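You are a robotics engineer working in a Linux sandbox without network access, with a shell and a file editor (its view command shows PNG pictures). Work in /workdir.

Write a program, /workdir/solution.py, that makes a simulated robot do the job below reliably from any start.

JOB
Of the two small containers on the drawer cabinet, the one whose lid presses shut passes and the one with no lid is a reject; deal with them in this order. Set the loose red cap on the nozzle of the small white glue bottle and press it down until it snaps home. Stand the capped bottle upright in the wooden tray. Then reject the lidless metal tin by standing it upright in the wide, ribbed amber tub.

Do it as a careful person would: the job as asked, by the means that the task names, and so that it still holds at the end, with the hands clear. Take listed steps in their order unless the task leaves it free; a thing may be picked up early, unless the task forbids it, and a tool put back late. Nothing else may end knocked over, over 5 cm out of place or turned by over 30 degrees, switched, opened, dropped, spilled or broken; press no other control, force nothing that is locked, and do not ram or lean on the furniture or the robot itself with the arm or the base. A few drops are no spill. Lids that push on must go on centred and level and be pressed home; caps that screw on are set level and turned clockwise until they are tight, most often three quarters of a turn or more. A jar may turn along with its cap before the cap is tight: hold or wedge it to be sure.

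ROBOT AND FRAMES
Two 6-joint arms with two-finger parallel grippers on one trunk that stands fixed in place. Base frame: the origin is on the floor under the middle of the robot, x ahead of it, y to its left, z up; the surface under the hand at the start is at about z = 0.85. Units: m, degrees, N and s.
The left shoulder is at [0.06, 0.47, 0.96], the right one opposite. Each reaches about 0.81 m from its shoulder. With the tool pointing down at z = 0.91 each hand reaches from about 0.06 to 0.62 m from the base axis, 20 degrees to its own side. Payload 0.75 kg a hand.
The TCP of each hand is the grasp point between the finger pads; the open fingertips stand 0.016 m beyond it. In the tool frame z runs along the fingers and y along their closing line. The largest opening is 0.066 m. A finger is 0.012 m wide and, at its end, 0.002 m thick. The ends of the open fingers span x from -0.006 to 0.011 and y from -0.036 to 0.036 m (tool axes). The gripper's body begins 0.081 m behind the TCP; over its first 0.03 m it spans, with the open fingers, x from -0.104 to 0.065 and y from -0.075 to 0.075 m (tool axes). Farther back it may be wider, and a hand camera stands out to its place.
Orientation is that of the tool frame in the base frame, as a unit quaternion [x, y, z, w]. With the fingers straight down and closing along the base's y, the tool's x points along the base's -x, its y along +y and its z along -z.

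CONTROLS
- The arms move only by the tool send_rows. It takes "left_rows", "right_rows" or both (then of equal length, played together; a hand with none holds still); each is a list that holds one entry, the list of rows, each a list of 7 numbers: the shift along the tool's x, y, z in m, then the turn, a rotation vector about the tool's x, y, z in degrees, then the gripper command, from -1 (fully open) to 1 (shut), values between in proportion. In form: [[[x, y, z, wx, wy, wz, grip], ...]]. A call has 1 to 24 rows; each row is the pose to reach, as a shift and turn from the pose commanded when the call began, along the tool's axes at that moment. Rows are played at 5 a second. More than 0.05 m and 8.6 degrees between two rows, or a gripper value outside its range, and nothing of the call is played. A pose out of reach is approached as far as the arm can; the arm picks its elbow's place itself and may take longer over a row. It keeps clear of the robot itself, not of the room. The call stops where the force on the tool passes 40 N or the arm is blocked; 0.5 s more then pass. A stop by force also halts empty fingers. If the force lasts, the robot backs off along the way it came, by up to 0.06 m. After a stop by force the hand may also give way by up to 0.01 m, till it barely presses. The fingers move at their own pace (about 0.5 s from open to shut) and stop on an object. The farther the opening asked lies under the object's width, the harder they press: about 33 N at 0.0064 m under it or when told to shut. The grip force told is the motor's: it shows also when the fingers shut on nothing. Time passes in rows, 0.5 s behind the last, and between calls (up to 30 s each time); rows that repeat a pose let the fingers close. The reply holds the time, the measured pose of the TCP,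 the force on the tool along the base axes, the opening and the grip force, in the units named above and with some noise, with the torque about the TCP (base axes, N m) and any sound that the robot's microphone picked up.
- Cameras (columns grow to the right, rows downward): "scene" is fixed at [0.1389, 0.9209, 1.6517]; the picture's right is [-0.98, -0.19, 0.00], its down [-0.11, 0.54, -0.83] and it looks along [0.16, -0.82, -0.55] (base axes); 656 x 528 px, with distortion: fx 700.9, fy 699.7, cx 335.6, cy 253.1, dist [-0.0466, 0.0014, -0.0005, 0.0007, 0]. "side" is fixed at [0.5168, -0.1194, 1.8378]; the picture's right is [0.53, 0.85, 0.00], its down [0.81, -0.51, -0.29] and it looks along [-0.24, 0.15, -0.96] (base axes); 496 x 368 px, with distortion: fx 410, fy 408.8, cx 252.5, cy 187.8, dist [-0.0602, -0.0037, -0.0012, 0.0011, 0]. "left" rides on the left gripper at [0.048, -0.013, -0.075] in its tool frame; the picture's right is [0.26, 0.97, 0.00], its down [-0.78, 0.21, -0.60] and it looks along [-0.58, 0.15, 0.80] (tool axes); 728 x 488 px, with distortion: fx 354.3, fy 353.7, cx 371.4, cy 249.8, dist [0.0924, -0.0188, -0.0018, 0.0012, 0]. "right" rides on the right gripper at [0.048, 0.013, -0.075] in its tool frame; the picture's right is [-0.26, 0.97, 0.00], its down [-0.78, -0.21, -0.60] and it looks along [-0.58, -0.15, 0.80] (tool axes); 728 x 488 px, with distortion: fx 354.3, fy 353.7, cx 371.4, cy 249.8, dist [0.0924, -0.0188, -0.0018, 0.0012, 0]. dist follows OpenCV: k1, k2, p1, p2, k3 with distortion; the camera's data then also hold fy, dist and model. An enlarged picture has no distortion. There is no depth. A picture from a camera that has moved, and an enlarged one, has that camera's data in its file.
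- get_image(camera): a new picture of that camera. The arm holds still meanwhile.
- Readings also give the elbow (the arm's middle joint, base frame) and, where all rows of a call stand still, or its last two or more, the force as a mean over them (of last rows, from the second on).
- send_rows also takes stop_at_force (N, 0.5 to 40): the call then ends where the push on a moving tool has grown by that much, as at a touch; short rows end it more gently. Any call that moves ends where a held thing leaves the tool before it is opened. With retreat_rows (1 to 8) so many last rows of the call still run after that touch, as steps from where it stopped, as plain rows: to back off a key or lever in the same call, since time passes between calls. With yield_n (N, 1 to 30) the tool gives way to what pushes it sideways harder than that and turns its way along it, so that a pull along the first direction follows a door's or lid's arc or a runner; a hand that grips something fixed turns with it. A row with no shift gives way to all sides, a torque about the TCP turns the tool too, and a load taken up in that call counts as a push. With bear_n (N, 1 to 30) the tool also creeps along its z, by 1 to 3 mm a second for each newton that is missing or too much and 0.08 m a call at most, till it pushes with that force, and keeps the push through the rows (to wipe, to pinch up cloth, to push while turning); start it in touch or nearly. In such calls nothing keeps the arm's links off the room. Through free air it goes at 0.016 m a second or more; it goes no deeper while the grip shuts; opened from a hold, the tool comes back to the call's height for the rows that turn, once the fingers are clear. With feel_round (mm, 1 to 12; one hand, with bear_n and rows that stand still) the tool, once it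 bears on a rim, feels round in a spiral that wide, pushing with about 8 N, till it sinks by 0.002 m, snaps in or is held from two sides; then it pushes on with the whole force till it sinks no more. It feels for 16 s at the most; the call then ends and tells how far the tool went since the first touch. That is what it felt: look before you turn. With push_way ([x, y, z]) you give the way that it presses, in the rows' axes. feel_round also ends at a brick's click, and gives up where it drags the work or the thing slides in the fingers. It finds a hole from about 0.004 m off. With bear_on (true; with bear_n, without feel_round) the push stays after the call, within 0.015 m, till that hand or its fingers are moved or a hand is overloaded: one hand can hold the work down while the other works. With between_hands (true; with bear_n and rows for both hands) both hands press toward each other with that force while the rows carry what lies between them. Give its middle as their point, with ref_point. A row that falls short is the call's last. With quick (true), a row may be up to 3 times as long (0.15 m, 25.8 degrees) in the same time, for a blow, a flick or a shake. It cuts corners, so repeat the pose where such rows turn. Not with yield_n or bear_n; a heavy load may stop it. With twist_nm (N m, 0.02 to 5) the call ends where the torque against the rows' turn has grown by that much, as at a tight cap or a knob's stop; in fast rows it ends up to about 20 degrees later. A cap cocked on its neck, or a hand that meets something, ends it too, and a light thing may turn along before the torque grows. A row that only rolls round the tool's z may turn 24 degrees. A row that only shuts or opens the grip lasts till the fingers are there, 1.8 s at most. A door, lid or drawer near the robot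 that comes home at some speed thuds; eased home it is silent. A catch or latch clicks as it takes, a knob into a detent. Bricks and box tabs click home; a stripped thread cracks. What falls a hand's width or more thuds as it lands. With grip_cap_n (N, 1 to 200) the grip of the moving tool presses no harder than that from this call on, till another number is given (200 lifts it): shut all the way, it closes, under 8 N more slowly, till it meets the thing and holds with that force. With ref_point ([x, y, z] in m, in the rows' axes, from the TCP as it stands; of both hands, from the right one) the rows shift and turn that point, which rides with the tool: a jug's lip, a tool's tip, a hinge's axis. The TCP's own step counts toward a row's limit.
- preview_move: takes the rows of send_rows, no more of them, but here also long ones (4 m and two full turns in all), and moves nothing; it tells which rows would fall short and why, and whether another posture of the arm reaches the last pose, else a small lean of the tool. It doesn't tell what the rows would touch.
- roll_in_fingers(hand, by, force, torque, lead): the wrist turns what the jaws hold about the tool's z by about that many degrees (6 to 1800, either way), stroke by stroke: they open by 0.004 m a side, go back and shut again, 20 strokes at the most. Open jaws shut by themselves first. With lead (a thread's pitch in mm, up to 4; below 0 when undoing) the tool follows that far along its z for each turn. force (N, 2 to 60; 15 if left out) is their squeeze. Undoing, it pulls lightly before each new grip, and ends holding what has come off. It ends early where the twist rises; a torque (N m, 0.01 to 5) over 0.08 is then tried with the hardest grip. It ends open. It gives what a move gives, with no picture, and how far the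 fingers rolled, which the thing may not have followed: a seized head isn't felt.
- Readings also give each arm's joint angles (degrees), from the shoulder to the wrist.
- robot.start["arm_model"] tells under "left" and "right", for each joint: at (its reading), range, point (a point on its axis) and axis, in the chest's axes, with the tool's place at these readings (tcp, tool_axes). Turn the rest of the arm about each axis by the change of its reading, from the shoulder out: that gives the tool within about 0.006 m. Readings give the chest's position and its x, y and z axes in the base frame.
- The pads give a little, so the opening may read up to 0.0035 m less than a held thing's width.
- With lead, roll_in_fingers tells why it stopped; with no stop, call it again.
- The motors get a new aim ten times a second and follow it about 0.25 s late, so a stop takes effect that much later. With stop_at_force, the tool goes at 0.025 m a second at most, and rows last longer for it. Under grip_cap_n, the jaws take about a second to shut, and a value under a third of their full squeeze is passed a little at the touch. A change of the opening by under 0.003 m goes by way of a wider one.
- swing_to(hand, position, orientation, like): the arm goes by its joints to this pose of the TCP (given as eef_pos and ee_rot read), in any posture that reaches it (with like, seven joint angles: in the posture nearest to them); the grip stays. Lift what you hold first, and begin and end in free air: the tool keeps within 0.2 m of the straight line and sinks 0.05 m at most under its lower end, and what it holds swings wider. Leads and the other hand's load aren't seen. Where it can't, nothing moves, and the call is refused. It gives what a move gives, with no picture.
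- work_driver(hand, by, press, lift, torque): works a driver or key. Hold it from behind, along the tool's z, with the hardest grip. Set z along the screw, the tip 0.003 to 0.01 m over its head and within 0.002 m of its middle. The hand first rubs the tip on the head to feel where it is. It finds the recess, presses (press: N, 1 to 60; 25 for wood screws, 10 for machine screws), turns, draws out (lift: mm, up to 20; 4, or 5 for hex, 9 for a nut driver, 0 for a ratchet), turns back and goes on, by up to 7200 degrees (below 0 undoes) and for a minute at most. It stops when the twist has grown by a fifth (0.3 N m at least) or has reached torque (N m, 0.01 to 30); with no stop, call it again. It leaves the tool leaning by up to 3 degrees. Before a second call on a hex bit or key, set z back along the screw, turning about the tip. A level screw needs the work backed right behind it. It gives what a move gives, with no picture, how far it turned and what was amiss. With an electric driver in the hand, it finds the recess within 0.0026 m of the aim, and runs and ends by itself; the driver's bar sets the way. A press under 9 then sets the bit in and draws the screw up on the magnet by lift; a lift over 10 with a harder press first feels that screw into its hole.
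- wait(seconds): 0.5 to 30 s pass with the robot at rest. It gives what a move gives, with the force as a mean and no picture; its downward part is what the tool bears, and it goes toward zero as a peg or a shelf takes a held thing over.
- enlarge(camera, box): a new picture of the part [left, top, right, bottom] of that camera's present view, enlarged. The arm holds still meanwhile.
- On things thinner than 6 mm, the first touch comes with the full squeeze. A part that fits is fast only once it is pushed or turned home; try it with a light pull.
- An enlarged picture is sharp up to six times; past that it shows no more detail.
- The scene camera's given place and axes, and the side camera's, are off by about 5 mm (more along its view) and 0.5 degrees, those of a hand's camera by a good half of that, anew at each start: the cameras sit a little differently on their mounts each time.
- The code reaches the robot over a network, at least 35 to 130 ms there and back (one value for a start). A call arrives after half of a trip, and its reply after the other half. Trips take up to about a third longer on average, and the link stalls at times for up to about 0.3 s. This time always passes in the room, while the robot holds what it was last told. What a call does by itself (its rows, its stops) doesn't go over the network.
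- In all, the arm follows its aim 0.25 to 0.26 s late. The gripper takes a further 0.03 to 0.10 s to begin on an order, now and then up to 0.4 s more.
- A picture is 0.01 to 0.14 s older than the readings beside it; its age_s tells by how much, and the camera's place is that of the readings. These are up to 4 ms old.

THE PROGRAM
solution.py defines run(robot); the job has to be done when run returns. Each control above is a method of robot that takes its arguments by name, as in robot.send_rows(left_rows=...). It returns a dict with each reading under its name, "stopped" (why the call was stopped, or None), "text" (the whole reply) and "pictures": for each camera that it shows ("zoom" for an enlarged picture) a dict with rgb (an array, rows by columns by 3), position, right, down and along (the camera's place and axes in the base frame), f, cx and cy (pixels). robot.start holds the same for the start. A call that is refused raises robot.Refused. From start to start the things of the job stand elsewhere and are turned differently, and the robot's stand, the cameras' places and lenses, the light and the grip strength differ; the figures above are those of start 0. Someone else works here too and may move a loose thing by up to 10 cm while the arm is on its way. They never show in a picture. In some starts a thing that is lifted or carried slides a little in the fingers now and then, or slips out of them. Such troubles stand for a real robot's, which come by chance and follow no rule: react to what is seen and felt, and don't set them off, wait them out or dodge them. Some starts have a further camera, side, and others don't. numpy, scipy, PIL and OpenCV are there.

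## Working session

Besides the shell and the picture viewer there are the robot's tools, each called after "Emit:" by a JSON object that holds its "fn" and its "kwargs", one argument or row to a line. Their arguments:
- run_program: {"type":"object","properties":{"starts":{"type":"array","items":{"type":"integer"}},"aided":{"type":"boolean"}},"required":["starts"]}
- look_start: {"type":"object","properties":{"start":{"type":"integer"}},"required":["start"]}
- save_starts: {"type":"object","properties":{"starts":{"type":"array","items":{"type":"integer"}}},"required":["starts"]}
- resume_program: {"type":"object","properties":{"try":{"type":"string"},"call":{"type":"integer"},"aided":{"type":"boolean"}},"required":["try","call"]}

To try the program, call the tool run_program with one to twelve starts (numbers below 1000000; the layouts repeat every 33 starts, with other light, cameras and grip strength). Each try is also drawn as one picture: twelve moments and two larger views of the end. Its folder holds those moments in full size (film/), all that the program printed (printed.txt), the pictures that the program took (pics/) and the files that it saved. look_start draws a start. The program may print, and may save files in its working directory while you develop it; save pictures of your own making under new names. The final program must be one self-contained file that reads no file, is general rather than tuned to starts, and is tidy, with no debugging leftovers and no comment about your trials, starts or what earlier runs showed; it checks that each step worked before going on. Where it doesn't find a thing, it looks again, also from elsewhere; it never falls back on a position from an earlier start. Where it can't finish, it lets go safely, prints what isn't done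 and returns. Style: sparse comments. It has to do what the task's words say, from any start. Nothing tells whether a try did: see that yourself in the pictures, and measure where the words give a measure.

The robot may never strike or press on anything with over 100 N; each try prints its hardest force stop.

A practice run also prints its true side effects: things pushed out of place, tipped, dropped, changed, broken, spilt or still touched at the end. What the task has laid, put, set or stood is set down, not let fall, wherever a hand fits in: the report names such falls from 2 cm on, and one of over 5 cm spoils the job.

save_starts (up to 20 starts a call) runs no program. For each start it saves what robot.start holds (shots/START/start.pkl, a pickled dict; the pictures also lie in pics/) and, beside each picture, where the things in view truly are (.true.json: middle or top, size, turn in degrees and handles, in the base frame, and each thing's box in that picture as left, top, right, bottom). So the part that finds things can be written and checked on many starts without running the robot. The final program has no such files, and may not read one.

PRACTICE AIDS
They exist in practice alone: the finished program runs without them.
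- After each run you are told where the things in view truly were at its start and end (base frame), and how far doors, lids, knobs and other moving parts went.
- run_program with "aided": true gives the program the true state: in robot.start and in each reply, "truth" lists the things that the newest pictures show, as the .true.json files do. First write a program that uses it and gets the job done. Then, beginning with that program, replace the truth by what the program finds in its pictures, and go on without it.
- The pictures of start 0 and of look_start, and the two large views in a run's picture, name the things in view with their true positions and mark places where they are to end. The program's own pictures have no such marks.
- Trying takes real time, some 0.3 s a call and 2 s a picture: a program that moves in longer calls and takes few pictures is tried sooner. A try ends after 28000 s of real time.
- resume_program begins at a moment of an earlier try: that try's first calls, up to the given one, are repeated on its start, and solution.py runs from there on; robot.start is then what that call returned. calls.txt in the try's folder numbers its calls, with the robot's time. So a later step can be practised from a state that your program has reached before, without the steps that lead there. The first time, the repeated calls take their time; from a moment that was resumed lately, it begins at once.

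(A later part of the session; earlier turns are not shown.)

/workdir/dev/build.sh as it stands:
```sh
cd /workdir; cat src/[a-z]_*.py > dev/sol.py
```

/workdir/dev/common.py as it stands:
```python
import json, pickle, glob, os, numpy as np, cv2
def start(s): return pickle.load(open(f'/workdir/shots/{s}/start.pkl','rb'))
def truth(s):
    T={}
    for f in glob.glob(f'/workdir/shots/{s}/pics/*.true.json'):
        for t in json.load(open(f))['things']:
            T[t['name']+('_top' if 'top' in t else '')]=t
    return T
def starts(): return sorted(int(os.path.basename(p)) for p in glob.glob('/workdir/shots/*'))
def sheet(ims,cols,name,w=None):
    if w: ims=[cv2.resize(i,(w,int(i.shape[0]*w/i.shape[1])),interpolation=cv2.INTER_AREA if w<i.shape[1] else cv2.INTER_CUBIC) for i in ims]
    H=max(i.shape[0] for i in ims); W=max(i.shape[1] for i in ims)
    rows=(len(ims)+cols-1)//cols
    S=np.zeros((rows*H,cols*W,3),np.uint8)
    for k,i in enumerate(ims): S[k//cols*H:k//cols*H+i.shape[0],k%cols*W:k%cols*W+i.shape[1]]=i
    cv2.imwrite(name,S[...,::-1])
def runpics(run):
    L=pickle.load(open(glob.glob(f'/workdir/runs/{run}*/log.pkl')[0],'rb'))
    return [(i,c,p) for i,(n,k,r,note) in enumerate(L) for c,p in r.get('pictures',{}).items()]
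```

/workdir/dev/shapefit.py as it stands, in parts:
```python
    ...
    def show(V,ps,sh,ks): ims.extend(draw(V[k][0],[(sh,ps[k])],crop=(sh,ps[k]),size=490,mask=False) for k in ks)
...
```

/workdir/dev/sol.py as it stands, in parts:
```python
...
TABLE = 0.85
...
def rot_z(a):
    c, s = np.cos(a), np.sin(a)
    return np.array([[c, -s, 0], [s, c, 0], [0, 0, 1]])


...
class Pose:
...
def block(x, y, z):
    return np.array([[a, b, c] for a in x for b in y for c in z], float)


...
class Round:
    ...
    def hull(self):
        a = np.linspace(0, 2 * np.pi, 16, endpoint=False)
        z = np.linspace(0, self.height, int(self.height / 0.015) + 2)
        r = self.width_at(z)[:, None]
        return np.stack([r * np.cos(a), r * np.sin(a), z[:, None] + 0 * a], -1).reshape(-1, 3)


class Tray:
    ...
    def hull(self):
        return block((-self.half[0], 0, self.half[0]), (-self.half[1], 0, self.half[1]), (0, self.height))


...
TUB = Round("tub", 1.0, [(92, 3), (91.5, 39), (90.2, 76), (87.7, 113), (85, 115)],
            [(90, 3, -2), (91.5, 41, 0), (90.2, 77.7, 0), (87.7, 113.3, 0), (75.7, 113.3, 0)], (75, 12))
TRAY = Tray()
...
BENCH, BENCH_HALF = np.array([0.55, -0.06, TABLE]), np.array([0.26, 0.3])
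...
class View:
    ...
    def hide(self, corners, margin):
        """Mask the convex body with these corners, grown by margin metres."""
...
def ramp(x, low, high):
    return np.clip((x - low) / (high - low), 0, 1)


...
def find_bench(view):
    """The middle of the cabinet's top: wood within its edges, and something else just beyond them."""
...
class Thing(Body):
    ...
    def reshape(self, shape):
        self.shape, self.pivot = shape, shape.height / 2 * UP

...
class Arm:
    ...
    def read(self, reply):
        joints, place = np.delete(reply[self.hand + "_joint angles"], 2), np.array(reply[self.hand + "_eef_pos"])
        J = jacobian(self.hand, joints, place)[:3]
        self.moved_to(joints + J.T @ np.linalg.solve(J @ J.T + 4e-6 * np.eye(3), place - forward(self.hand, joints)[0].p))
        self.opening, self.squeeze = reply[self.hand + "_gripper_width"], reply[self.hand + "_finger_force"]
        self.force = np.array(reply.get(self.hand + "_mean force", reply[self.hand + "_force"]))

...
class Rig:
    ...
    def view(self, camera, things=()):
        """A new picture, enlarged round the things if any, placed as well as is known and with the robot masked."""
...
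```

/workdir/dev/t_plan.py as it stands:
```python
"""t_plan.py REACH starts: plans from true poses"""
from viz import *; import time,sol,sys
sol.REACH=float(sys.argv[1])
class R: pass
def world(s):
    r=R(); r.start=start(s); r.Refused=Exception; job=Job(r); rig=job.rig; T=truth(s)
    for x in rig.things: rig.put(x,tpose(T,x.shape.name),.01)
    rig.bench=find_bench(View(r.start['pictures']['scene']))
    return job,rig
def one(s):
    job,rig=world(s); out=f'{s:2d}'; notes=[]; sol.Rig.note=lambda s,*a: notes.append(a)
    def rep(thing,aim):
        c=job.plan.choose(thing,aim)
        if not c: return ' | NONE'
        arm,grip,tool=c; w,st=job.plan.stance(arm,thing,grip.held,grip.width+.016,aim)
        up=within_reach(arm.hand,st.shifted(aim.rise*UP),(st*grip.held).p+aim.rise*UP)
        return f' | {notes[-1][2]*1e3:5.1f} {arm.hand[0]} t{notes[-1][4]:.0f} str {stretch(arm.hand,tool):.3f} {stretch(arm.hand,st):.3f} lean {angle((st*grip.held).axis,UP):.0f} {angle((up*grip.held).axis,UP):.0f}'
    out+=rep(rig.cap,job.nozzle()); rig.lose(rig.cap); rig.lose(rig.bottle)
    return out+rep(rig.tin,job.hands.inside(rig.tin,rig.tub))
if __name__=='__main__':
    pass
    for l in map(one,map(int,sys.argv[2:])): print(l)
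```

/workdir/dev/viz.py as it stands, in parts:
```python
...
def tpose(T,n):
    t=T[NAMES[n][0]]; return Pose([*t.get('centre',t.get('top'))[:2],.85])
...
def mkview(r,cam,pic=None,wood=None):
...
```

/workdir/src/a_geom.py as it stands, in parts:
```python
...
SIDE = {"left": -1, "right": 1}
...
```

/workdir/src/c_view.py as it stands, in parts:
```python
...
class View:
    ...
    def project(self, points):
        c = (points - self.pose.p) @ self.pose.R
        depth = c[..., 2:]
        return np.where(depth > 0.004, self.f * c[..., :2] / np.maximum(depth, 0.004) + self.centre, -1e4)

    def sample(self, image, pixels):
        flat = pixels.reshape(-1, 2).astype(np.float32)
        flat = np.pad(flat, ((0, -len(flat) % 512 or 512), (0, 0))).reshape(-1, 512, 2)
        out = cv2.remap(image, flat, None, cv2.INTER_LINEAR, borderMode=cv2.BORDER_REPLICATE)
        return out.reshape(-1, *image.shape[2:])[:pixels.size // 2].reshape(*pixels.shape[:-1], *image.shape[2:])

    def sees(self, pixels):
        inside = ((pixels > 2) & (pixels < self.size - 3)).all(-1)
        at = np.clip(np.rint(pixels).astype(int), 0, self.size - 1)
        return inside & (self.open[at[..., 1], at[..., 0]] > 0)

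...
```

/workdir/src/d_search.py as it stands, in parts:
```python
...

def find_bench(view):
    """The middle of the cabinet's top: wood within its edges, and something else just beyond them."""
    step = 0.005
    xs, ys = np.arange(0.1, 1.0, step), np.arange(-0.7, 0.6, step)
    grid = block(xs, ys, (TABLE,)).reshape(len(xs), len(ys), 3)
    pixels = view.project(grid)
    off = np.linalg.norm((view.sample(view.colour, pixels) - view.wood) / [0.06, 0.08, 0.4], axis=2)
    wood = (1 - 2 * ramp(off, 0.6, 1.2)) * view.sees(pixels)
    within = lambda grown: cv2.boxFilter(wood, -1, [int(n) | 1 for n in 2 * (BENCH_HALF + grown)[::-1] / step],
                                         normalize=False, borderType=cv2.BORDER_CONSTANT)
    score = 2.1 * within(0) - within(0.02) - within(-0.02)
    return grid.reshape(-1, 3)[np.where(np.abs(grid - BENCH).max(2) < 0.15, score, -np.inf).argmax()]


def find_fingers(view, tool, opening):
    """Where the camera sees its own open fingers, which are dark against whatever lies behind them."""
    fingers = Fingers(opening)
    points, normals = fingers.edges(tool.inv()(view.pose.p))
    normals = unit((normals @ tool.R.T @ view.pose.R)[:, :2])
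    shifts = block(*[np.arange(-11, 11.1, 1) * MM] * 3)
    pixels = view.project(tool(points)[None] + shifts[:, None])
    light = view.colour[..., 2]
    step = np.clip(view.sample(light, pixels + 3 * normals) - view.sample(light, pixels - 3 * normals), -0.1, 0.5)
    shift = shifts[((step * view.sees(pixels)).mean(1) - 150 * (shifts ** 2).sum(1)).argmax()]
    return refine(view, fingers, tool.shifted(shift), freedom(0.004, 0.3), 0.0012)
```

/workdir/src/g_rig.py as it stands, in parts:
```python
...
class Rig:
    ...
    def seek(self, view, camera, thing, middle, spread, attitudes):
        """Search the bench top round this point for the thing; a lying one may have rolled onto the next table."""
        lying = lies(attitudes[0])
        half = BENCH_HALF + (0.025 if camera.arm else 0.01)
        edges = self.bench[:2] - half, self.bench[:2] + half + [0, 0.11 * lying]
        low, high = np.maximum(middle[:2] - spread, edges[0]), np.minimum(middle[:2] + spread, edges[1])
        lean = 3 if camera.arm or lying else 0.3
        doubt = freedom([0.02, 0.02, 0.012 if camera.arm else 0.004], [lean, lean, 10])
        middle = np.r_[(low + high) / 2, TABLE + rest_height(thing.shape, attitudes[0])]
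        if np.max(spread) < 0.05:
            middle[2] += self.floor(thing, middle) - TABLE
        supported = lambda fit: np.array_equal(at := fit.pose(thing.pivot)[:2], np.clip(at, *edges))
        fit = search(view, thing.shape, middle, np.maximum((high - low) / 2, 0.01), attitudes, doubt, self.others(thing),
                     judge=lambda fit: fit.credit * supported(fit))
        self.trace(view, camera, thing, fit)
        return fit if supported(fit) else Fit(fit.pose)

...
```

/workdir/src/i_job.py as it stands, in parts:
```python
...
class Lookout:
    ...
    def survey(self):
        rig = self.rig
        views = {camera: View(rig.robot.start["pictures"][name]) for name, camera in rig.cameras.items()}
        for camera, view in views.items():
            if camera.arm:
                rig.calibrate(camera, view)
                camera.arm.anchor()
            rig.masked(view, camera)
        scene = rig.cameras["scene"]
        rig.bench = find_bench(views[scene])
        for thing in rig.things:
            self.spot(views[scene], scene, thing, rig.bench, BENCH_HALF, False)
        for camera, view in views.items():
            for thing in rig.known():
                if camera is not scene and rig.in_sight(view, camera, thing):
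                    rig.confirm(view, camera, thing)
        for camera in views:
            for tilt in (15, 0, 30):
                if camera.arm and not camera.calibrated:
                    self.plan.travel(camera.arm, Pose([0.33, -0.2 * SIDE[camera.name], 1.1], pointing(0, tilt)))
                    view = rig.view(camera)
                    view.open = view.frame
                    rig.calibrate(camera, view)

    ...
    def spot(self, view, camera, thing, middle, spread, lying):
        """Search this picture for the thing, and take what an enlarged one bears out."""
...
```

View /workdir/v/a.png

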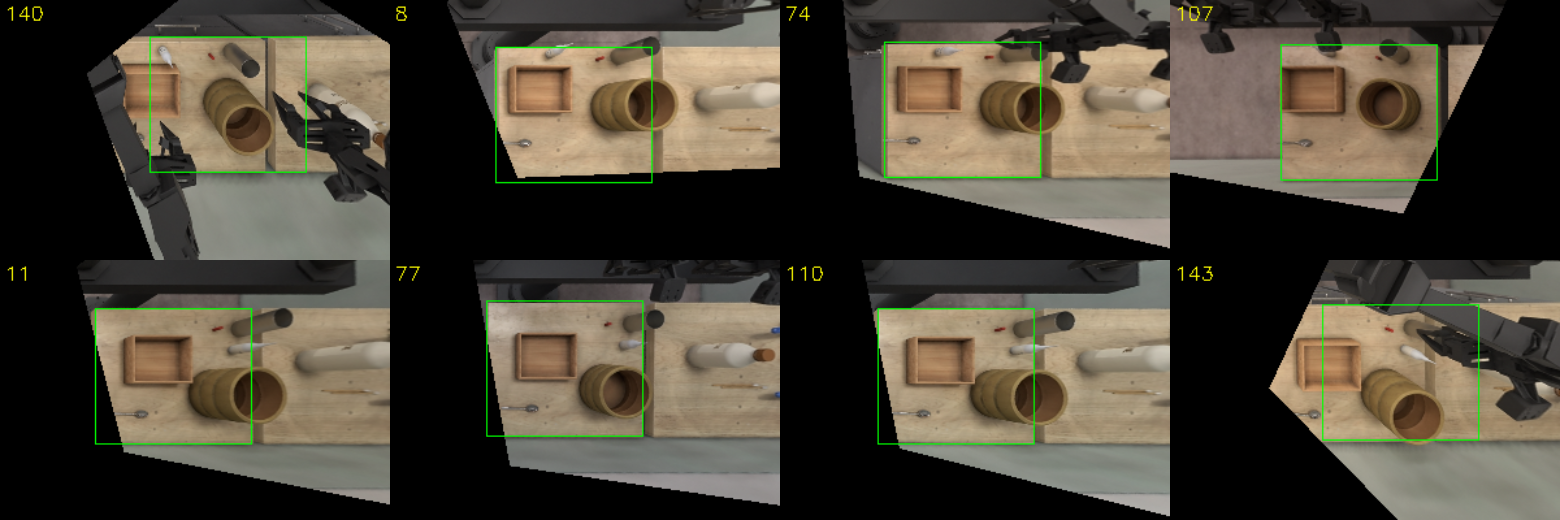

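```bash
cd /workdir/dev; export OMP_NUM_THREADS=1; cat > t_edge2.py <<'E'
from viz import *
TRUE={0:(530,-30),1:(530,-30),2:(530,-80),3:(530,-30),4:(530,-130),5:(530,-80),6:(580,-30),7:(530,-80),8:(530,-80),9:(530,-80),10:(580,-130),11:(530,-130),12:(530,-80),13:(530,-80),14:(580,-30),15:(530,-80),16:(580,-30),17:(530,-80),18:(530,-130),19:(530,-30),20:(530,-80),21:(530,-130),22:(530,-180)}
def fb(view, show=None):
    step = 0.005
    xs, ys = np.arange(0.1, 1.0, step), np.arange(-0.7, 0.6, step)
    pixels = view.project(block(xs, ys, (TABLE,)).reshape(len(xs), len(ys), 3))
    seen = view.sees(pixels)
    off = np.linalg.norm((view.sample(view.colour, pixels) - view.wood) / [0.06, 0.08, LT], axis=2)
    wood = (1 - ramp(off, 0.6, 1.2)) * seen
    out=[]
    for axis, (at, across) in enumerate(((xs, ys), (ys, xs))):
        near = np.abs(across - BENCH[1 - axis]) < BENCH_HALF[1 - axis] - 0.03
        count, share = (a.compress(near, 1 - axis).sum(1 - axis) for a in (seen, wood))
        bare = (1 - ramp(share / np.maximum(count, 1), B0, B1)) * ramp(count, 5, 25)
        middles = BENCH[axis] + np.arange(-0.15, 0.15, step)
        beyond = np.abs(at - middles[:, None]) - BENCH_HALF[axis]
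        weight = np.where(beyond < 0, -1, ramp(0.03 - beyond, 0, 0.02))
        score = weight @ bare - 2 * np.abs(middles - BENCH[axis])
        out.append(middles[score.argmax()])
        if show is not None: show.append((at,bare,middles,score))
    return np.r_[out, TABLE]
if __name__=='__main__':
  V={s:mkview(start(s),'scene') for s in starts()}
  for LT,B0,B1 in ((0.4,0.1,0.35),(0.3,0.1,0.35),(0.25,0.1,0.35),(0.3,0.15,0.5),(0.3,0.05,0.25),(0.2,0.05,0.25)):
    e=np.array([(s,*(fb(v)[:2]*1e3-TRUE[s%33])) for s,v in V.items()])
    print(LT,B0,B1,'mean',e[:,1:].mean(0),'sd',e[:,1:].std(0),[tuple(int(a) for a in r) for r in e if np.abs(r[1:]).max()>22])
  e=np.array([(s,*(find_bench(v)[:2]*1e3-TRUE[s%33])) for s,v in V.items()])
  print('old mean',e[:,1:].mean(0),'sd',e[:,1:].std(0),[tuple(int(a) for a in r) for r in e if np.abs(r[1:]).max()>22])
E
python t_edge2.py; sed -n 1,70p ../src/c_view.py
```

```text
0.4 0.1 0.35 mean [13.31  9.16] sd [37.18 28.12] [(5, -4, 105), (6, 95, 15), (7, 10, 25), (8, 165, -9), (10, 65, 5), (12, 15, 105), (20, 165, 5), (21, 5, 25), (87, 165, 5), (103, 10, 40), (104, -4, 155), (114, 30, 0), (120, 165, 5), (140, -29, 130)]
0.3 0.1 0.35 mean [15.12  4.7 ] sd [39.32 30.54] [(5, -4, 105), (6, 95, 10), (7, 10, 25), (8, 165, -9), (10, 70, 5), (11, 15, -80), (12, 15, 110), (20, 165, 0), (21, 5, 25), (72, 115, 0), (87, 165, 5), (103, 10, 40), (104, -4, 155), (114, 70, 0), (120, 165, 5), (140, -29, -130)]
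0.25 0.1 0.35 mean [15.12  2.53] sd [39.54 32.88] [(5, -4, 105), (6, 100, 10), (7, 10, 25), (8, 165, -9), (10, 70, 5), (11, 15, -80), (12, 15, 115), (20, 165, 0), (21, 5, 25), (72, 115, -4), (87, 165, 5), (103, 10, 35), (104, -4, 155), (110, 15, -75), (114, 75, 0), (120, 165, 5), (140, -29, -130), (143, 5, -69)]
0.3 0.15 0.5 mean [25.18  0.54] sd [53.23 49.1 ] [(2, 165, 0), (5, 165, 165), (6, 115, 10), (7, 10, 25), (8, 165, -9), (9, -9, -99), (10, 70, 5), (11, 15, -80), (12, 15, 165), (20, 165, 5), (21, 5, 25), (72, 115, -4), (77, -9, -80), (83, 15, 165), (87, 165, 5), (103, 10, 35), (104, 165, 165), (110, 15, -80), (111, 0, 115), (112, 165, 5), (114, 75, 0), (120, 165, 5), (136, 5, -24), (137, 165, 5), (140, -29, -130), (141, -9, -104), (142, 0, -80), (143, 5, -75)]
0.3 0.05 0.25 mean [6.99 5.72] sd [24.73 19.61] [(7, 10, 25), (12, 15, 100), (20, 145, 0), (21, 0, 25), (87, 165, 5), (103, 10, 40), (104, -4, 125), (140, -29, 0)]
0.2 0.05 0.25 mean [8.8 5.6] sd [28.35 19.95] [(6, 95, 10), (7, 10, 25), (10, 70, 5), (12, 15, 105), (20, 160, 0), (21, 0, 25), (87, 165, 5), (103, 10, 40), (104, -4, 125), (140, -29, 0)]
old mean [2.53 1.27] sd [ 9.23 30.9 ] [(69, 10, -34), (76, 10, -24), (101, -24, 5), (136, 0, -24), (140, -29, 155), (143, 0, 215)]


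# ---------------------------------------------------------------- pictures

class View:
    """An undistorted picture with its camera pose (x right, y down, z along)."""

    def __init__(self, picture, wood=None):
        rgb = picture["rgb"]
        self.f, self.centre = picture["f"], np.array([picture["cx"], picture["cy"]])
        self.size = np.array(rgb.shape[1::-1])
        self.open = np.ones(rgb.shape[:2], np.uint8)
        self.raw = np.array([[self.f, 0, self.centre[0]], [0, picture.get("fy", self.f), self.centre[1]], [0, 0, 1]])
        self.dist = np.array(picture.get("dist", np.zeros(5)), float)
        if self.dist.any():
            K = self.raw.copy()
            K[1, 1] = self.f
            maps = cv2.initUndistortRectifyMap(self.raw, self.dist, None, K, tuple(self.size), cv2.CV_32FC1)
            rgb = cv2.remap(rgb, *maps, cv2.INTER_CUBIC, borderMode=cv2.BORDER_REPLICATE)
            self.open = cv2.remap(self.open, *maps, cv2.INTER_NEAREST)
        self.rgb, self.frame = rgb, self.open
        u, _, v = np.linalg.svd(np.c_[picture["right"], picture["down"], picture["along"]])
        self.pose = Pose(picture["position"], u @ v)
        self.plain = cv2.GaussianBlur(rgb.astype(np.float32), (0, 0), 0.7)
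        log = np.log(self.plain + 8)
        self.colour = np.dstack([log[..., 0] - log[..., 1], log[..., 2] - log[..., 1], log[..., 1]])
        self.wood = self.wood_colour() if wood is None else wood

    def wood_colour(self):
        """Median colour of the bench top, against which all other colours are judged."""
        pixels = self.project(block(np.arange(0.3, 0.72, 0.004), np.arange(-0.4, 0.3, 0.004), (TABLE,)))
        c = self.sample(self.colour, pixels[self.sees(pixels)])
        c = c[(c[:, 2] > 4.3) & (c[:, 0] > 0.0) & (c[:, 0] < 0.3) & (c[:, 1] < -0.08) & (c[:, 1] > -0.45)]
        if len(c) < 100:
            return np.array([0.13, -0.21, 4.95])
        counts, a, b = np.histogram2d(c[:, 0], c[:, 1], 37, [(0, 0.37), (-0.45, -0.08)])
        i, j = np.unravel_index(cv2.GaussianBlur(counts, (0, 0), 1.5).argmax(), counts.shape)
        return np.median(c[np.hypot(c[:, 0] - a[i], c[:, 1] - b[j]) < 0.05], axis=0)

    def project(self, points):
        c = (points - self.pose.p) @ self.pose.R
        depth = c[..., 2:]
        return np.where(depth > 0.004, self.f * c[..., :2] / np.maximum(depth, 0.004) + self.centre, -1e4)

    def sample(self, image, pixels):
        flat = pixels.reshape(-1, 2).astype(np.float32)
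        flat = np.pad(flat, ((0, -len(flat) % 512 or 512), (0, 0))).reshape(-1, 512, 2)
        out = cv2.remap(image, flat, None, cv2.INTER_LINEAR, borderMode=cv2.BORDER_REPLICATE)
        return out.reshape(-1, *image.shape[2:])[:pixels.size // 2].reshape(*pixels.shape[:-1], *image.shape[2:])

    def sees(self, pixels):
        inside = ((pixels > 2) & (pixels < self.size - 3)).all(-1)
        at = np.clip(np.rint(pixels).astype(int), 0, self.size - 1)
        return inside & (self.open[at[..., 1], at[..., 0]] > 0)

    def hide(self, corners, margin):
        """Mask the convex body with these corners, grown by margin metres."""
        depth = (corners - self.pose.p) @ self.pose.axis
        front, back = corners[depth > 0.006], corners[depth <= 0.006]
        if not len(front):
            return
        da, db = depth[depth > 0.006][:, None], depth[depth <= 0.006][None]
        cut = front[:, None] + (back[None] - front[:, None]) * ((da - 0.005) / (da - db))[..., None]
        pixels = np.clip(self.project(np.vstack([front, cut.reshape(-1, 3)])), -2e4, 2e4)
        hull = cv2.convexHull(np.rint(pixels).astype(np.int32))
        self.open = cv2.fillConvexPoly(self.open.copy(), hull, 0)
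        cv2.polylines(self.open, [hull], True, 0, int(np.clip(2 * margin * self.f / depth.max(), 1, 200)))

    def box_round(self, points):
        """The box in the camera's own picture that holds these points."""
```

```bash
cd /workdir/dev; export OMP_NUM_THREADS=1; grep -n "def tray_pose\|turn" viz.py common.py t_first.py | head; cat > t_edge3.py <<'E'
from viz import *
from t_edge2 import TRUE
def prep(view, boxes):
    step = 0.005
    xs, ys = np.arange(0.1, 1.0, step), np.arange(-0.7, 0.6, step)
    grid = block(xs, ys, (TABLE,)).reshape(len(xs), len(ys), 3)
    pixels = view.project(grid)
    for sh,p in boxes: view.hide(p(sh.hull()),0.004)
    return grid, view.sees(pixels), view.sample(view.colour, pixels) - view.wood
def fb(grid, seen, col, boxes, LT, A, mode):
    step=.005
    off = np.linalg.norm(col / [0.06, 0.08, LT], axis=2)
    if mode==0: wood = (1 - 2 * ramp(off, 0.6, 1.2)) * seen
    elif mode==1: wood = -ramp(off, 0.6, 1.2) * seen
    else: wood = (0.3-1.3*ramp(off, 0.6, 1.2)) * seen
    within = lambda grown: cv2.boxFilter(wood, -1, [int(n) | 1 for n in 2 * (BENCH_HALF + grown)[::-1] / step],
                                         normalize=False, borderType=cv2.BORDER_CONSTANT)
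    score = (2+A) * within(0) - within(0.02) - within(-0.02)
    ok=np.abs(grid - BENCH).max(2) < 0.15
    for sh,p in boxes: ok&=(np.abs(grid-p.p)[...,:2]<BENCH_HALF-0.06).all(2)
    return grid.reshape(-1, 3)[np.where(ok, score, -np.inf).argmax()]
D={}
for s in starts():
    T=truth(s); t=T['wooden tray_top']
    boxes=[(TUB,tpose(T,'tub')),(TRAY,Pose(tpose(T,'tray').p,rot_z(np.radians(t.get('turn',t.get('turn_deg',0))))))]
    D[s]=(*prep(mkview(start(s),'scene'),boxes),boxes)
print(t)
print('box margins',np.min([[ (BENCH_HALF-np.abs(p.p[:2]-np.array(TRUE[s%33])/1e3)).min() for sh,p in d[3]] for s,d in D.items()],0))
for mode in (0,1,2):
  for LT in (0.4,0.25):
    for A in (0,0.1,0.3,0.6):
      e=np.array([(s,*(fb(*d,LT,A,mode)[:2]*1e3-TRUE[s%33])) for s,d in D.items()])
      print(mode,LT,A,'mean',e[:,1:].mean(0),'sd',e[:,1:].std(0),[tuple(int(a) for a in r) for r in e if np.abs(r[1:]).max()>22][:8])
E
python t_edge3.py
```

```text
viz.py:8:    t=T[NAMES[n][0]]; return Pose([*t.get('centre',t.get('top'))[:2],.85])
viz.py:9:def tdict(lst): return {t['name']+('_top' if 'top' in t else ''):t for t in lst}
viz.py:19:    return im
viz.py:20:def loadlog(run): return pickle.load(open(sorted(glob.glob(f'/workdir/runs/{run}*/log.pkl'))[0],'rb'))
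viz.py:21:def rpose(r,h): return Pose(r[h+'_eef_pos'],Rotation.from_quat(r[h+'_ee_rot']).as_matrix())
viz.py:31:    return v
viz.py:41:        return np.vstack(P),np.vstack(N)
viz.py:42:    def distance(s,p): return np.ones(p.shape[:-1])
viz.py:44:    """returns E with true tool = E * read tool"""
viz.py:54:    return best.pose.inv(),best.support
{'name': 'wooden tray', 'top': [0.48, -0.201, 0.858], 'size': [0.19, 0.15], 'yaw': 88.0}
box margins [0.08 0.14]
0 0.4 0 mean [ 1.81 -1.69] sd [11.73 18.42] [(69, 10, -34), (76, 10, -24), (101, -24, 5), (114, -64, -4), (136, 0, -24), (140, -29, -4), (143, 5, 140)]
0 0.4 0.1 mean [ 3.13 -1.63] sd [10.23 18.4 ] [(69, 10, -34), (76, 10, -24), (101, -24, 5), (114, 45, -4), (136, 0, -24), (140, -29, -4), (143, 5, 140)]
0 0.4 0.3 mean [4.4 0.3] sd [15.51 25.11] [(69, 10, -34), (72, 110, 0), (76, 10, -24), (77, -14, 150), (101, -24, 5), (114, 45, 5), (136, 0, -24), (140, -29, -4)]
0 0.4 0.6 mean [ 5.9  -1.45] sd [19.62 19.37] [(6, 115, 20), (69, 10, -34), (72, 110, 0), (76, 10, -24), (77, -14, 150), (101, -24, 5), (114, 45, 5), (136, 0, -24)]
0 0.25 0 mean [ 0.54 -1.14] sd [12.66 17.96] [(10, -29, 5), (76, 10, -29), (101, -24, 10), (114, -69, -4), (140, -29, -4), (143, 0, 140)]
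0 0.25 0.1 mean [ 2.59 -2.83] sd [10.54  8.89] [(76, 10, -29), (101, -24, 10), (114, 45, -4), (140, -29, -4)]
0 0.25 0.3 mean [ 6.51 -1.14] sd [22.34 18.91] [(6, 110, 20), (10, 105, 5), (72, 110, 0), (76, 10, -29), (77, -14, 150), (101, -24, 10), (114, 45, -4), (140, -29, -4)]
0 0.25 0.6 mean [ 8.07 -1.14] sd [26.28 19.03] [(6, 115, 20), (10, 105, 5), (70, 130, -9), (72, 110, 0), (76, 10, -29), (77, -14, 150), (86, 10, -24), (101, -24, 10)]
1 0.4 0 mean [ 4.76 -5.24] sd [16.04 16.19] [(15, 40, -9), (69, 10, -34), (72, 110, 0), (76, 10, -24), (101, -24, 5), (111, -9, -124), (114, 45, -4), (136, 0, -24)]
1 0.4 0.1 mean [ 9.28 -3.49] sd [26.36  9.4 ] [(6, 110, 20), (15, 40, -9), (22, 125, 0), (69, 10, -34), (72, 110, 0), (76, 10, -24), (101, -24, 5), (112, 110, 5)]
1 0.4 0.3 mean [13.67 -3.43] sd [32.39  9.5 ] [(2, 45, -4), (6, 110, 20), (10, 110, 5), (15, 40, -9), (22, 125, 0), (69, 10, -34), (70, 130, -9), (71, 75, 10)]
1 0.4 0.6 mean [22.11 -6.02] sd [43.24 21.08] [(2, 45, -4), (6, 115, 20), (10, 115, 5), (11, 15, -79), (15, 40, -9), (20, 100, 0), (22, 130, 15), (69, 10, -34)]
1 0.25 0 mean [ 6.75 -2.11] sd [22.87 22.1 ] [(6, 110, 20), (11, 10, 110), (15, 40, -9), (72, 110, 0), (76, 10, -29), (101, -24, 10), (111, -9, -124), (112, 110, 5)]
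1 0.25 0.1 mean [11.75 -2.47] sd [32.23  9.39] [(6, 110, 20), (10, 115, 5), (15, 40, -9), (22, 130, 0), (70, 135, -9), (72, 110, 0), (76, 10, -29), (101, -24, 10)]
1 0.25 0.3 mean [17.47 -0.6 ] sd [36.34 22.62] [(2, 45, -9), (6, 110, 20), (10, 115, 5), (15, 40, -9), (20, 45, 0), (22, 130, 0), (70, 135, -9), (71, 75, 10)]
1 0.25 0.6 mean [24.1 -5.9] sd [45.26 23.05] [(2, 45, -9), (6, 115, 20), (8, 90, -14), (10, 115, 5), (11, 15, -79), (15, 40, -9), (20, 100, 0), (22, 135, 0)]
2 0.4 0 mean [ 3.19 -1.57] sd [10.26 18.35] [(69, 10, -34), (76, 10, -24), (101, -24, 5), (114, 45, -4), (136, 0, -24), (140, -29, -4), (143, 5, 140)]
2 0.4 0.1 mean [ 4.4  -3.25] sd [15.51  9.68] [(69, 10, -34), (72, 110, 0), (76, 10, -24), (101, -24, 5), (114, 45, -4), (136, 0, -24), (140, -29, -4)]
2 0.4 0.3 mean [11.87 -1.27] sd [31.17 19.29] [(6, 110, 20), (10, 105, 5), (15, 40, 15), (22, 125, 0), (69, 10, -34), (70, 130, -9), (72, 110, 0), (76, 10, -24)]
2 0.4 0.6 mean [14.1  -1.08] sd [32.69 19.42] [(2, 45, -4), (6, 115, 20), (10, 105, 5), (15, 40, 15), (22, 125, 15), (69, 10, -34), (70, 130, -9), (71, 70, 10)]
2 0.25 0 mean [ 3.73 -2.59] sd [15.75  8.93] [(72, 110, 0), (76, 10, -29), (101, -24, 10), (114, 45, -4), (140, -29, -4)]
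2 0.25 0.1 mean [ 8.19 -2.59] sd [25.75  8.93] [(6, 110, 20), (10, 115, 5), (15, 40, 15), (72, 110, 0), (76, 10, -29), (101, -24, 10), (112, 110, 5), (114, 45, -4)]
2 0.25 0.3 mean [11.81 -0.66] sd [32.19 18.9 ] [(6, 110, 20), (10, 115, 5), (15, 40, 15), (22, 130, 0), (70, 135, -9), (72, 110, 0), (76, 10, -29), (77, -14, 150)]
2 0.25 0.6 mean [16.14 -1.27] sd [36.24 21.08] [(2, 45, -9), (6, 115, 20), (10, 115, 5), (15, 40, 15), (20, 100, 0), (22, 130, 0), (70, 135, -9), (71, 75, 10)]
```

```bash
cd /workdir/dev; export OMP_NUM_THREADS=1; cat > t_edge4.py <<'E'
from viz import *
from t_edge2 import TRUE
def edges(view, axis, middles, LT, LEAST, D):
    along = BENCH[1 - axis] + np.linspace(-1, 1, 100) * BENCH_HALF[1 - axis]
    score = 0
    for way in (-1, 1):
        sides = []
        for beyond in (-D, D):
            ranges = [middles + way * (BENCH_HALF[axis] + beyond), along][::1 - 2 * axis]
            pixels = view.project(np.swapaxes(block(*ranges, (TABLE,)).reshape(*map(len, ranges), 3), 0, axis))
            sides.append(((view.sample(view.colour, pixels) - view.wood) / [0.06, 0.08, LT], view.sees(pixels)))
        (inner, seen), (outer, also) = sides
        seen &= also
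        step = ramp(np.linalg.norm(outer - inner, axis=2), 0.3, 1.0) * (1 - ramp(np.linalg.norm(inner*[1,1,LT/.4], axis=2), 0.6, 1.2))
        score += (step * seen).sum(1) / np.maximum(seen.sum(1), LEAST)
    return score
def fb(views, *a):
    out=[];marg=[]
    for axis in (0,1):
        middles = BENCH[axis] + np.arange(-0.15, 0.15, 0.003)
        sc=gaussian_filter1d(sum(edges(v,axis,middles,*a) for v in views),1.5)
        out.append(middles[sc.argmax()]); marg.append(sc.max()-sc[np.abs(middles-out[-1])>.035].max())
    return np.array(out),marg
from scipy.ndimage import gaussian_filter1d
V={s:[mkview(start(s),c) for c in ('scene','side') if c in start(s)['pictures']] for s in starts()}
for n in (1,2):
 for LT in (0.25,0.15):
  for LEAST in (30,60,100):
    for D in (0.005,0.01):
      r={s:fb(v[:n],LT,LEAST,D) for s,v in V.items()}
      e=np.array([(s,*(r[s][0]*1e3-TRUE[s%33])) for s in V]); m=np.array([r[s][1] for s in V])
      print(n,LT,LEAST,D,'mean',e[:,1:].mean(0),'sd',e[:,1:].std(0),'marg',np.sort(m,0)[[0,3]].T.ravel(),[tuple(int(a) for a in r) for r in e if np.abs(r[1:]).max()>22][:6])
E
python t_edge4.py
```

```text
1 0.25 30 0.005 mean [ 2.89 -0.55] sd [8.21 8.55] marg [0.05 0.22 0.03 0.19] [(76, 9, -25), (140, -30, -3)]
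1 0.25 30 0.01 mean [ 1.73 -1.31] sd [11.16  9.14] marg [0.07 0.22 0.01 0.15] [(76, 9, -25), (114, -66, 0), (140, -30, -3)]
1 0.25 60 0.005 mean [ 2.96 -0.16] sd [8.28 8.46] marg [0.05 0.22 0.06 0.18] [(76, 9, -25), (140, -30, -3)]
1 0.25 60 0.01 mean [ 1.81 -0.52] sd [11.44  8.96] marg [0.06 0.22 0.07 0.15] [(76, 9, -25), (114, -69, 0), (140, -30, -3)]
1 0.25 100 0.005 mean [3.07 0.06] sd [8.51 8.4 ] marg [0.08 0.15 0.05 0.17] [(76, 9, -22), (140, -30, -3)]
1 0.25 100 0.01 mean [ 2.71 -1.35] sd [ 8.25 12.57] marg [0.   0.16 0.01 0.18] [(76, 9, -25), (140, -30, -3), (143, 5, -80)]
1 0.15 30 0.005 mean [2.49 1.58] sd [ 8.3  14.55] marg [0.01 0.19 0.01 0.24] [(76, 9, -28), (140, -30, 41), (143, 2, 100)]
1 0.15 30 0.01 mean [1.63 0.42] sd [11.17 13.96] marg [0.06 0.13 0.03 0.12] [(76, 9, -25), (103, 5, 22), (114, -66, 0), (140, -30, -3), (143, 2, 94)]
1 0.15 60 0.005 mean [2.53 1.33] sd [ 8.33 13.85] marg [0.01 0.18 0.02 0.15] [(76, 9, -28), (140, -30, -3), (143, 2, 100)]
1 0.15 60 0.01 mean [1.7  1.22] sd [11.39 13.68] marg [0.06 0.12 0.03 0.1 ] [(76, 9, -25), (103, 5, 22), (114, -69, 0), (140, -30, -3), (143, 2, 94)]
1 0.15 100 0.005 mean [2.57 0.42] sd [8.54 8.59] marg [0.05 0.12 0.02 0.13] [(76, 9, -25), (140, -30, -3)]
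1 0.15 100 0.01 mean [ 3.69 -0.77] sd [12.81 12.7 ] marg [0.03 0.1  0.04 0.11] [(76, 9, -25), (103, 5, 22), (114, 92, 0), (140, -30, -3), (143, 2, -80)]
2 0.25 30 0.005 mean [ 2.17 -0.08] sd [6.82 5.17] marg [0.57 0.83 0.12 0.64] [(140, -30, 5)]
2 0.25 30 0.01 mean [2.2  0.13] sd [6.3  4.82] marg [0.65 0.88 0.28 0.93] [(140, -30, 2)]
2 0.25 60 0.005 mean [ 2.06 -0.27] sd [6.9  5.31] marg [0.45 0.73 0.13 0.53] [(140, -30, 5)]
2 0.25 60 0.01 mean [2.24 0.13] sd [6.29 5.04] marg [0.52 0.85 0.36 0.93] [(140, -30, 2)]
2 0.25 100 0.005 mean [1.99 0.1 ] sd [6.96 4.93] marg [0.39 0.57 0.05 0.52] [(140, -30, 5)]
2 0.25 100 0.01 mean [2.24 0.13] sd [6.37 4.92] marg [0.38 0.62 0.27 0.75] [(140, -30, 2)]
2 0.15 30 0.005 mean [ 1.59 -0.16] sd [6.54 5.15] marg [0.53 0.79 0.11 0.59] [(140, -30, 5)]
2 0.15 30 0.01 mean [1.95 0.2 ] sd [6.38 4.87] marg [0.49 0.85 0.3  0.83] [(140, -30, 2)]
2 0.15 60 0.005 mean [ 1.59 -0.3 ] sd [6.54 5.32] marg [0.41 0.67 0.13 0.45] [(140, -30, 5)]
2 0.15 60 0.01 mean [2.06 0.13] sd [6.33 5.04] marg [0.43 0.74 0.34 0.83] [(140, -30, 2)]
2 0.15 100 0.005 mean [1.34 0.06] sd [6.68 5.04] marg [0.33 0.52 0.03 0.47] [(140, -30, 5)]
2 0.15 100 0.01 mean [1.95 0.2 ] sd [6.47 4.98] marg [0.31 0.48 0.2  0.72] [(140, -30, 2)]
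```

```bash
cd /workdir/dev; export OMP_NUM_THREADS=1; cat > t_edge5.py <<'E'
from viz import *
from t_edge2 import TRUE
exec(open('t_edge4.py').read().split('def fb')[0])
from scipy.ndimage import gaussian_filter1d, maximum_filter1d
V={s:[mkview(start(s),c) for c in ('scene','left','right')] for s in starts()}
for LT,LEAST,D in ((0.25,50,0.005),(0.25,50,0.007)):
  S={s:[[edges(v,axis,BENCH[axis] + np.arange(-0.15, 0.15, 0.003),LT,LEAST,D) for v in vs] for axis in (0,1)] for s,vs in V.items()}
  for k in (1,2):
    e=np.array([[ (BENCH[a]-0.15+0.003*S[s][a][k].argmax())*1e3-TRUE[s%33][a] for a in (0,1)] for s in V]); print('hand',k,np.percentile(np.abs(e),[50,75,90,100],axis=0).T)
  for W,B in ((0,1),(0.5,9),(0.5,15),(0.5,21),(1,15),(1,21)):
      E=[];M=[]
      for s in V:
        o=[];m=[]
        for axis in (0,1):
            middles = BENCH[axis] + np.arange(-0.15, 0.15, 0.003)
            a,b,c=S[s][axis]
            sc=gaussian_filter1d(a+W*(maximum_filter1d(b,B)+maximum_filter1d(c,B)),1.5)
            o.append(middles[sc.argmax()]*1e3-TRUE[s%33][axis]); m.append(sc.max()-sc[np.abs(middles-middles[sc.argmax()])>.04].max())
        E.append((s,*o)); M.append(m)
      e=np.array(E); m=np.array(M)
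      print(D,W,B,'mean',e[:,1:].mean(0),'sd',e[:,1:].std(0),'marg',np.sort(m,0)[[0,1,3]].T.ravel(),[tuple(int(a) for a in r) for r in e if np.abs(r[1:]).max()>22][:6])
E
python t_edge5.py
```

```text
hand 1 [[ 11.   18.   35.4 130. ]
 [ 13.   24.5  32.  171. ]]
hand 2 [[ 14.   25.5  40.  130. ]
 [ 15.   25.   38.8 130. ]]
0.005 0 1 mean [ 2.93 -0.48] sd [8.24 8.63] marg [0.05 0.18 0.23 0.03 0.1  0.19] [(76, 9, -25), (140, -30, -3)]
0.005 0.5 9 mean [2.82 0.1 ] sd [8.4  9.32] marg [0.35 0.41 0.57 0.12 0.13 0.2 ] [(6, 30, 18), (76, 9, -25), (140, -30, -3), (142, 0, 34)]
0.005 0.5 15 mean [ 2.89 -0.27] sd [7.93 8.66] marg [0.06 0.13 0.49 0.09 0.14 0.28] [(76, 9, -25), (140, -30, -3)]
0.005 0.5 21 mean [ 2.89 -0.08] sd [8.09 8.47] marg [0.26 0.26 0.42 0.17 0.18 0.36] [(76, 9, -22), (140, -30, -3)]
0.005 1 15 mean [2.78 0.93] sd [8.33 8.36] marg [0.38 0.54 0.62 0.16 0.18 0.19] [(6, 27, 18), (76, 9, 25), (140, -30, -3)]
0.005 1 21 mean [3.   0.46] sd [8.02 8.51] marg [0.2  0.24 0.43 0.08 0.18 0.48] [(76, 9, 28), (140, -30, -3)]
hand 1 [[ 11.   19.   38.8 130. ]
 [ 15.   25.   31.6 180. ]]
hand 2 [[ 15.   27.   40.  130. ]
 [ 15.   28.   39.6 252. ]]
0.007 0 1 mean [ 2.93 -0.7 ] sd [8.19 8.69] marg [0.01 0.2  0.24 0.03 0.1  0.17] [(76, 9, -25), (140, -30, -3)]
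0.007 0.5 9 mean [ 3.   -0.01] sd [8.35 9.6 ] marg [0.4  0.45 0.53 0.05 0.16 0.24] [(6, 30, 15), (76, 9, -25), (140, -30, -6), (142, 0, 37)]
0.007 0.5 15 mean [ 2.89 -0.37] sd [7.87 8.59] marg [0.15 0.16 0.5  0.1  0.13 0.35] [(76, 9, -25), (140, -30, -3)]
0.007 0.5 21 mean [ 2.86 -0.27] sd [8.03 8.46] marg [0.26 0.29 0.46 0.19 0.28 0.4 ] [(76, 9, -22), (140, -30, -3)]
0.007 1 15 mean [2.71 0.75] sd [8.05 8.37] marg [0.57 0.62 0.68 0.12 0.19 0.3 ] [(76, 9, 28), (140, -30, -3)]
0.007 1 21 mean [ 2.89 -0.37] sd [7.95 8.14] marg [0.27 0.32 0.48 0.07 0.21 0.51] [(140, -30, -3)]
```

```bash
cd /workdir; export OMP_NUM_THREADS=1; python - <<'E'
import re
p='src/d_search.py'; s=open(p).read()
a=s.index('def find_bench'); b=s.index('def find_fingers')
s=s[:a]+'''def bench_edges(view, axis, middles):
    """For each place of the cabinet's middle along this axis, how clearly the wood ends at the two edges across it."""
    along = BENCH[1 - axis] + np.linspace(-1, 1, 100) * BENCH_HALF[1 - axis]
    order, score = [axis, 1 - axis, 2], 0
    for way in (-1, 1):
        lines = [view.project(block(middles + way * (BENCH_HALF[axis] + beyond), along, (TABLE,))[:, order])
                 for beyond in (-0.006, 0.006)]
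        inner, outer = ((view.sample(view.colour, pixels) - view.wood) / [0.06, 0.08, 0.25] for pixels in lines)
        wood = 1 - ramp(np.linalg.norm(inner * [1, 1, 0.62], axis=1), 0.6, 1.2)
        ends = (wood * ramp(np.linalg.norm(outer - inner, axis=1), 0.3, 1.0)).reshape(len(middles), -1)
        seen = (view.sees(lines[0]) & view.sees(lines[1])).reshape(ends.shape)
        score += (ends * seen).sum(1) / np.maximum(seen.sum(1), 50)
    return score


def find_bench(views):
    """The middle of the cabinet's top; the hands' cameras, whose places are known less well, only choose among edges."""
    middle = BENCH.copy()
    for axis in (0, 1):
        middles = BENCH[axis] + np.arange(-0.15, 0.15, 0.003)
        scores = {camera: bench_edges(view, axis, middles) for camera, view in views.items()}
        total = sum(0.5 * maximum_filter(score, 21) if camera.arm else score for camera, score in scores.items())
        middle[axis] = middles[gaussian_filter(total, 1.5).argmax()]
    return middle


'''+s[b:]
open(p,'w').write(s)
p='src/i_job.py'; s=open(p).read()
s=s.replace("rig.bench = find_bench(views[scene])","rig.bench = find_bench(views)")
s=s.replace("self.spot(views[scene], scene, thing, rig.bench, BENCH_HALF, False)","self.spot(views[scene], scene, thing, rig.bench, BENCH_HALF + 0.01, False)")
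open(p,'w').write(s)
p='src/g_rig.py'; s=open(p).read()
s=s.replace("half = BENCH_HALF + (0.025 if camera.arm else 0.01)","half = BENCH_HALF + 0.03")
open(p,'w').write(s)
E
head -20 src/a_geom.py; grep -n "GaussianBlur" src/*.py
```

```text
"""Cap the glue bottle, stand it in the tray, then stand the open tin in the tub."""
from functools import lru_cache

import cv2
import numpy as np
from scipy.linalg import eigvalsh
from scipy.ndimage import maximum_filter
from scipy.spatial.transform import Rotation

MM = 1e-3
TABLE = 0.85
UP = np.array([0.0, 0.0, 1.0])
SIDE = {"left": -1, "right": 1}


class Trouble(Exception):
    """A step has gone wrong."""


class Stopped(Trouble):
src/c_view.py:24:        self.plain = cv2.GaussianBlur(rgb.astype(np.float32), (0, 0), 0.7)
src/c_view.py:37:        i, j = np.unravel_index(cv2.GaussianBlur(counts, (0, 0), 1.5).argmax(), counts.shape)
src/d_search.py:79:        smooth = cv2.GaussianBlur(score.reshape(len(a), len(b)), (0, 0), 0.8)
```

```bash
cd /workdir; export OMP_NUM_THREADS=1; sed -i 's/from scipy.ndimage import maximum_filter/from scipy.ndimage import gaussian_filter, maximum_filter/' src/a_geom.py; sh dev/build.sh 2>&1 | tail -1; cd dev; grep -ln "find_bench" *.py; cat > t_edge.py <<'E'
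from viz import *
TRUE={0:(530,-30),1:(530,-30),2:(530,-80),3:(530,-30),4:(530,-130),5:(530,-80),6:(580,-30),7:(530,-80),8:(530,-80),9:(530,-80),10:(580,-130),11:(530,-130),12:(530,-80),13:(530,-80),14:(580,-30),15:(530,-80),16:(580,-30),17:(530,-80),18:(530,-130),19:(530,-30),20:(530,-80),21:(530,-130),22:(530,-180)}
class C:
    def __init__(s,a): s.arm=a
def bench_of(r,side=True):
    return find_bench({C(c in SIDE):mkview(r,c) for c in r['pictures'] if side or c!='side'})
if __name__=='__main__':
  for side in (False,True):
    e=np.array([(s,*(bench_of(start(s),side)[:2]*1e3-TRUE[s%33])) for s in starts()])
    print('mean',e[:,1:].mean(0),'sd',e[:,1:].std(0),[tuple(int(a) for a in r) for r in e if np.abs(r[1:]).max()>20])
E
python t_edge.py; cat t_first.py; cat t_dry.py
```

```text
fallback_021.py
sol.py
t_66.py
t_b2.py
t_bench.py
t_edge.py
t_edge2.py
t_first.py
t_plan.py
t_show.py
mean [ 3.   -0.27] sd [8.12 8.49] [(76, 9, -22), (113, 0, 21), (140, -30, -3)]
mean [1.99 0.1 ] sd [6.46 4.87] [(140, -30, 5)]
"""t_first.py cams [things]: whole-bench search on saved starts"""
from viz import *; import sol,sys,time
class R: pass
cams=sys.argv[1].split(','); names=sys.argv[2].split(',') if len(sys.argv)>2 else list(SH)
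S=list(map(int,sys.argv[3:])) or starts(); good={}; t0=time.time()
for s in S:
    r=R(); r.start=start(s); r.Refused=Exception; job=Job(r); rig=job.rig; T=truth(s)
    rig.bench=find_bench(rig.masked(View(r.start['pictures']['scene']),rig.cameras['scene']))
    for c in cams:
        if c not in rig.cameras: continue
        cam=rig.cameras[c]; v=rig.masked(View(r.start['pictures'][c]),cam)
        for t in rig.things: t.local=None
        for t in rig.things:
            p=tpose(T,t.shape.name)
            if t.shape.name in names:
                f=rig.seek(v,cam,t,rig.bench,BENCH_HALF,attitudes_of(t.shape,False)); t.local=p; vis=outline(v,t.shape,p,rig.others(t))[3]
                e=np.linalg.norm((f.pose.p-p.p)[:2]) if f.pose else 9
                if e>(.018 if t.shape is TRAY else .03) or f.credit<.4 or t.shape is TRAY and f.support<.8: print(s,c,t.shape.name,f'err {e*1e3:.0f} s{f.support:.2f} f{f.firm:.2f} c{f.colour:.2f} cr{f.credit:.2f} vis{vis:.2f}',flush=True)
                else: good.setdefault((c,t.shape.name),[]).append((f.support,f.credit))
            t.local=p
for k,v in good.items(): print(k,len(v),np.percentile(v,[0,10,50],axis=0).T.ravel())
print(time.time()-t0)
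"""t_dry.py a b: kinematic dry run of the whole job; k>=23 moves the tin (k>=200: also cap and bottle) by up to 10 cm"""
from viz import *; import time,sol,sys
args=sys.argv[1:]; sys.argv=['x',str(sol.REACH)]
from t_plan import world
def one(k):
    rng=np.random.default_rng(k); job,rig=world(k%23); t0=time.time(); H=job.hands; steps=[]; worst=[1,'']; stage=['']
    for thing in ([rig.tin] if 23<=k<200 else [[rig.cap],[rig.bottle]][k%2] if k>=200 else []):
        p0=thing.pose.p
        while 1:
            a=rng.uniform(0,7); rig.put(thing,Pose(p0+rng.uniform(.04,.1)*np.array([np.cos(a),np.sin(a),0])),.001); hull=thing.pose(thing.shape.hull())
            if min(o.distance(p.inv()(hull)).min() for o,p in rig.others(thing))>0.01 and rig.on_bench(hull).min()>0.005 and rig.floor(thing,thing.middle)==TABLE: break
        steps.append(f'{thing.shape.name}{(thing.middle*1e3)[:2].round()}')
    def follow(arm,path,pace,learn=False,push=None):
        q0=arm.joints
        for t in path:
            arm.joints=arm.joints_for(t)
            if pace>.01:
                c=job.plan.clearance(arm,t,arm.opening,(),job.plan.load(arm))
                if c<worst[0] and t.p[2]>0.93: worst[:]=c,len(steps)
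    def opening(arm,o,**kw):
        arm.grip=float(np.clip(1-2*o/FULL_OPEN,-1,1)); arm.opening=min(o,FULL_OPEN) if o else width[0]
    width=[0]; pick=H.pick
    def p(t,arm,grip,tool): width[0]=grip.width; steps.append(f'{t.shape.name}:{arm.hand[0]}{angle(grip.held.axis,-UP):.0f}'); pick(t,arm,grip,tool)
    def press(arm,goal): job.plan.slide(arm,goal(SEAT)); rig.heard='snap'
    Arm.follow,Arm.set_opening,H.pick,job.press=follow,opening,p,press
    H.touch_down=lambda t,goal:(job.plan.slide(t.arm,goal(0)),H.release(t))
    job.eyes.expect=job.eyes.keep_track=job.watch_capping=lambda *a:None; job.eyes.verify=lambda *a:True; rig.call=lambda *a,**k:None
    sol.print=lambda *a: steps.append('!'+str(a[-1])[9:40])
    ok=job.persist(job.advance,12)
    return f'{k:3d} '+('' if ok else 'FAIL ')+' '.join(steps[:9])+f' gap {worst[0]*1e3:.0f}@{worst[1]} {time.time()-t0:.0f}s'
for k in range(*map(int,args)) if ',' not in args[0] else [int(x) for x in args[0].split(',') if x]: print(one(k),flush=True)
```

```bash
cd /workdir/dev; export OMP_NUM_THREADS=1; grep -n "find_bench" t_first.py t_plan.py t_show.py; cat t_show.py | head -20
```

```text
t_first.py:8:    rig.bench=find_bench(rig.masked(View(r.start['pictures']['scene']),rig.cameras['scene']))
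t_plan.py:8:    rig.bench=find_bench(View(r.start['pictures']['scene']))
t_show.py:7:    rig.bench=find_bench(rig.masked(View(r.start['pictures']['scene']),rig.cameras['scene']))
from viz import *; import sol,sys
class R: pass
ims=[]
for a in sys.argv[1:]:
    s,c,name=a.split(':'); s=int(s)
    r=R(); r.start=start(s); r.Refused=Exception; job=Job(r); rig=job.rig; T=truth(s)
    rig.bench=find_bench(rig.masked(View(r.start['pictures']['scene']),rig.cameras['scene']))
    cam=rig.cameras[c]; v=rig.masked(View(r.start['pictures'][c]),cam)
    for t in rig.things:
        p=tpose(T,t.shape.name)
        if t.shape.name==name:
            f=rig.seek(v,cam,t,rig.bench,BENCH_HALF,attitudes_of(t.shape,False))
            im=draw(v,[(t.shape,f.pose)] if f.pose else []); px=v.project(p(t.pivot)).astype(int); z=np.pad(im,((60,60),(60,60),(0,0)))[px[1]:px[1]+120,px[0]:px[0]+120]
            im[-240:,:240]=cv2.resize(z,(240,240),interpolation=cv2.INTER_CUBIC); cv2.putText(im,a,(5,22),0,.8,(0,255,255),2); ims.append(im); break
        t.local=p
sheet(ims,3,'/workdir/v/a.png',656)
```

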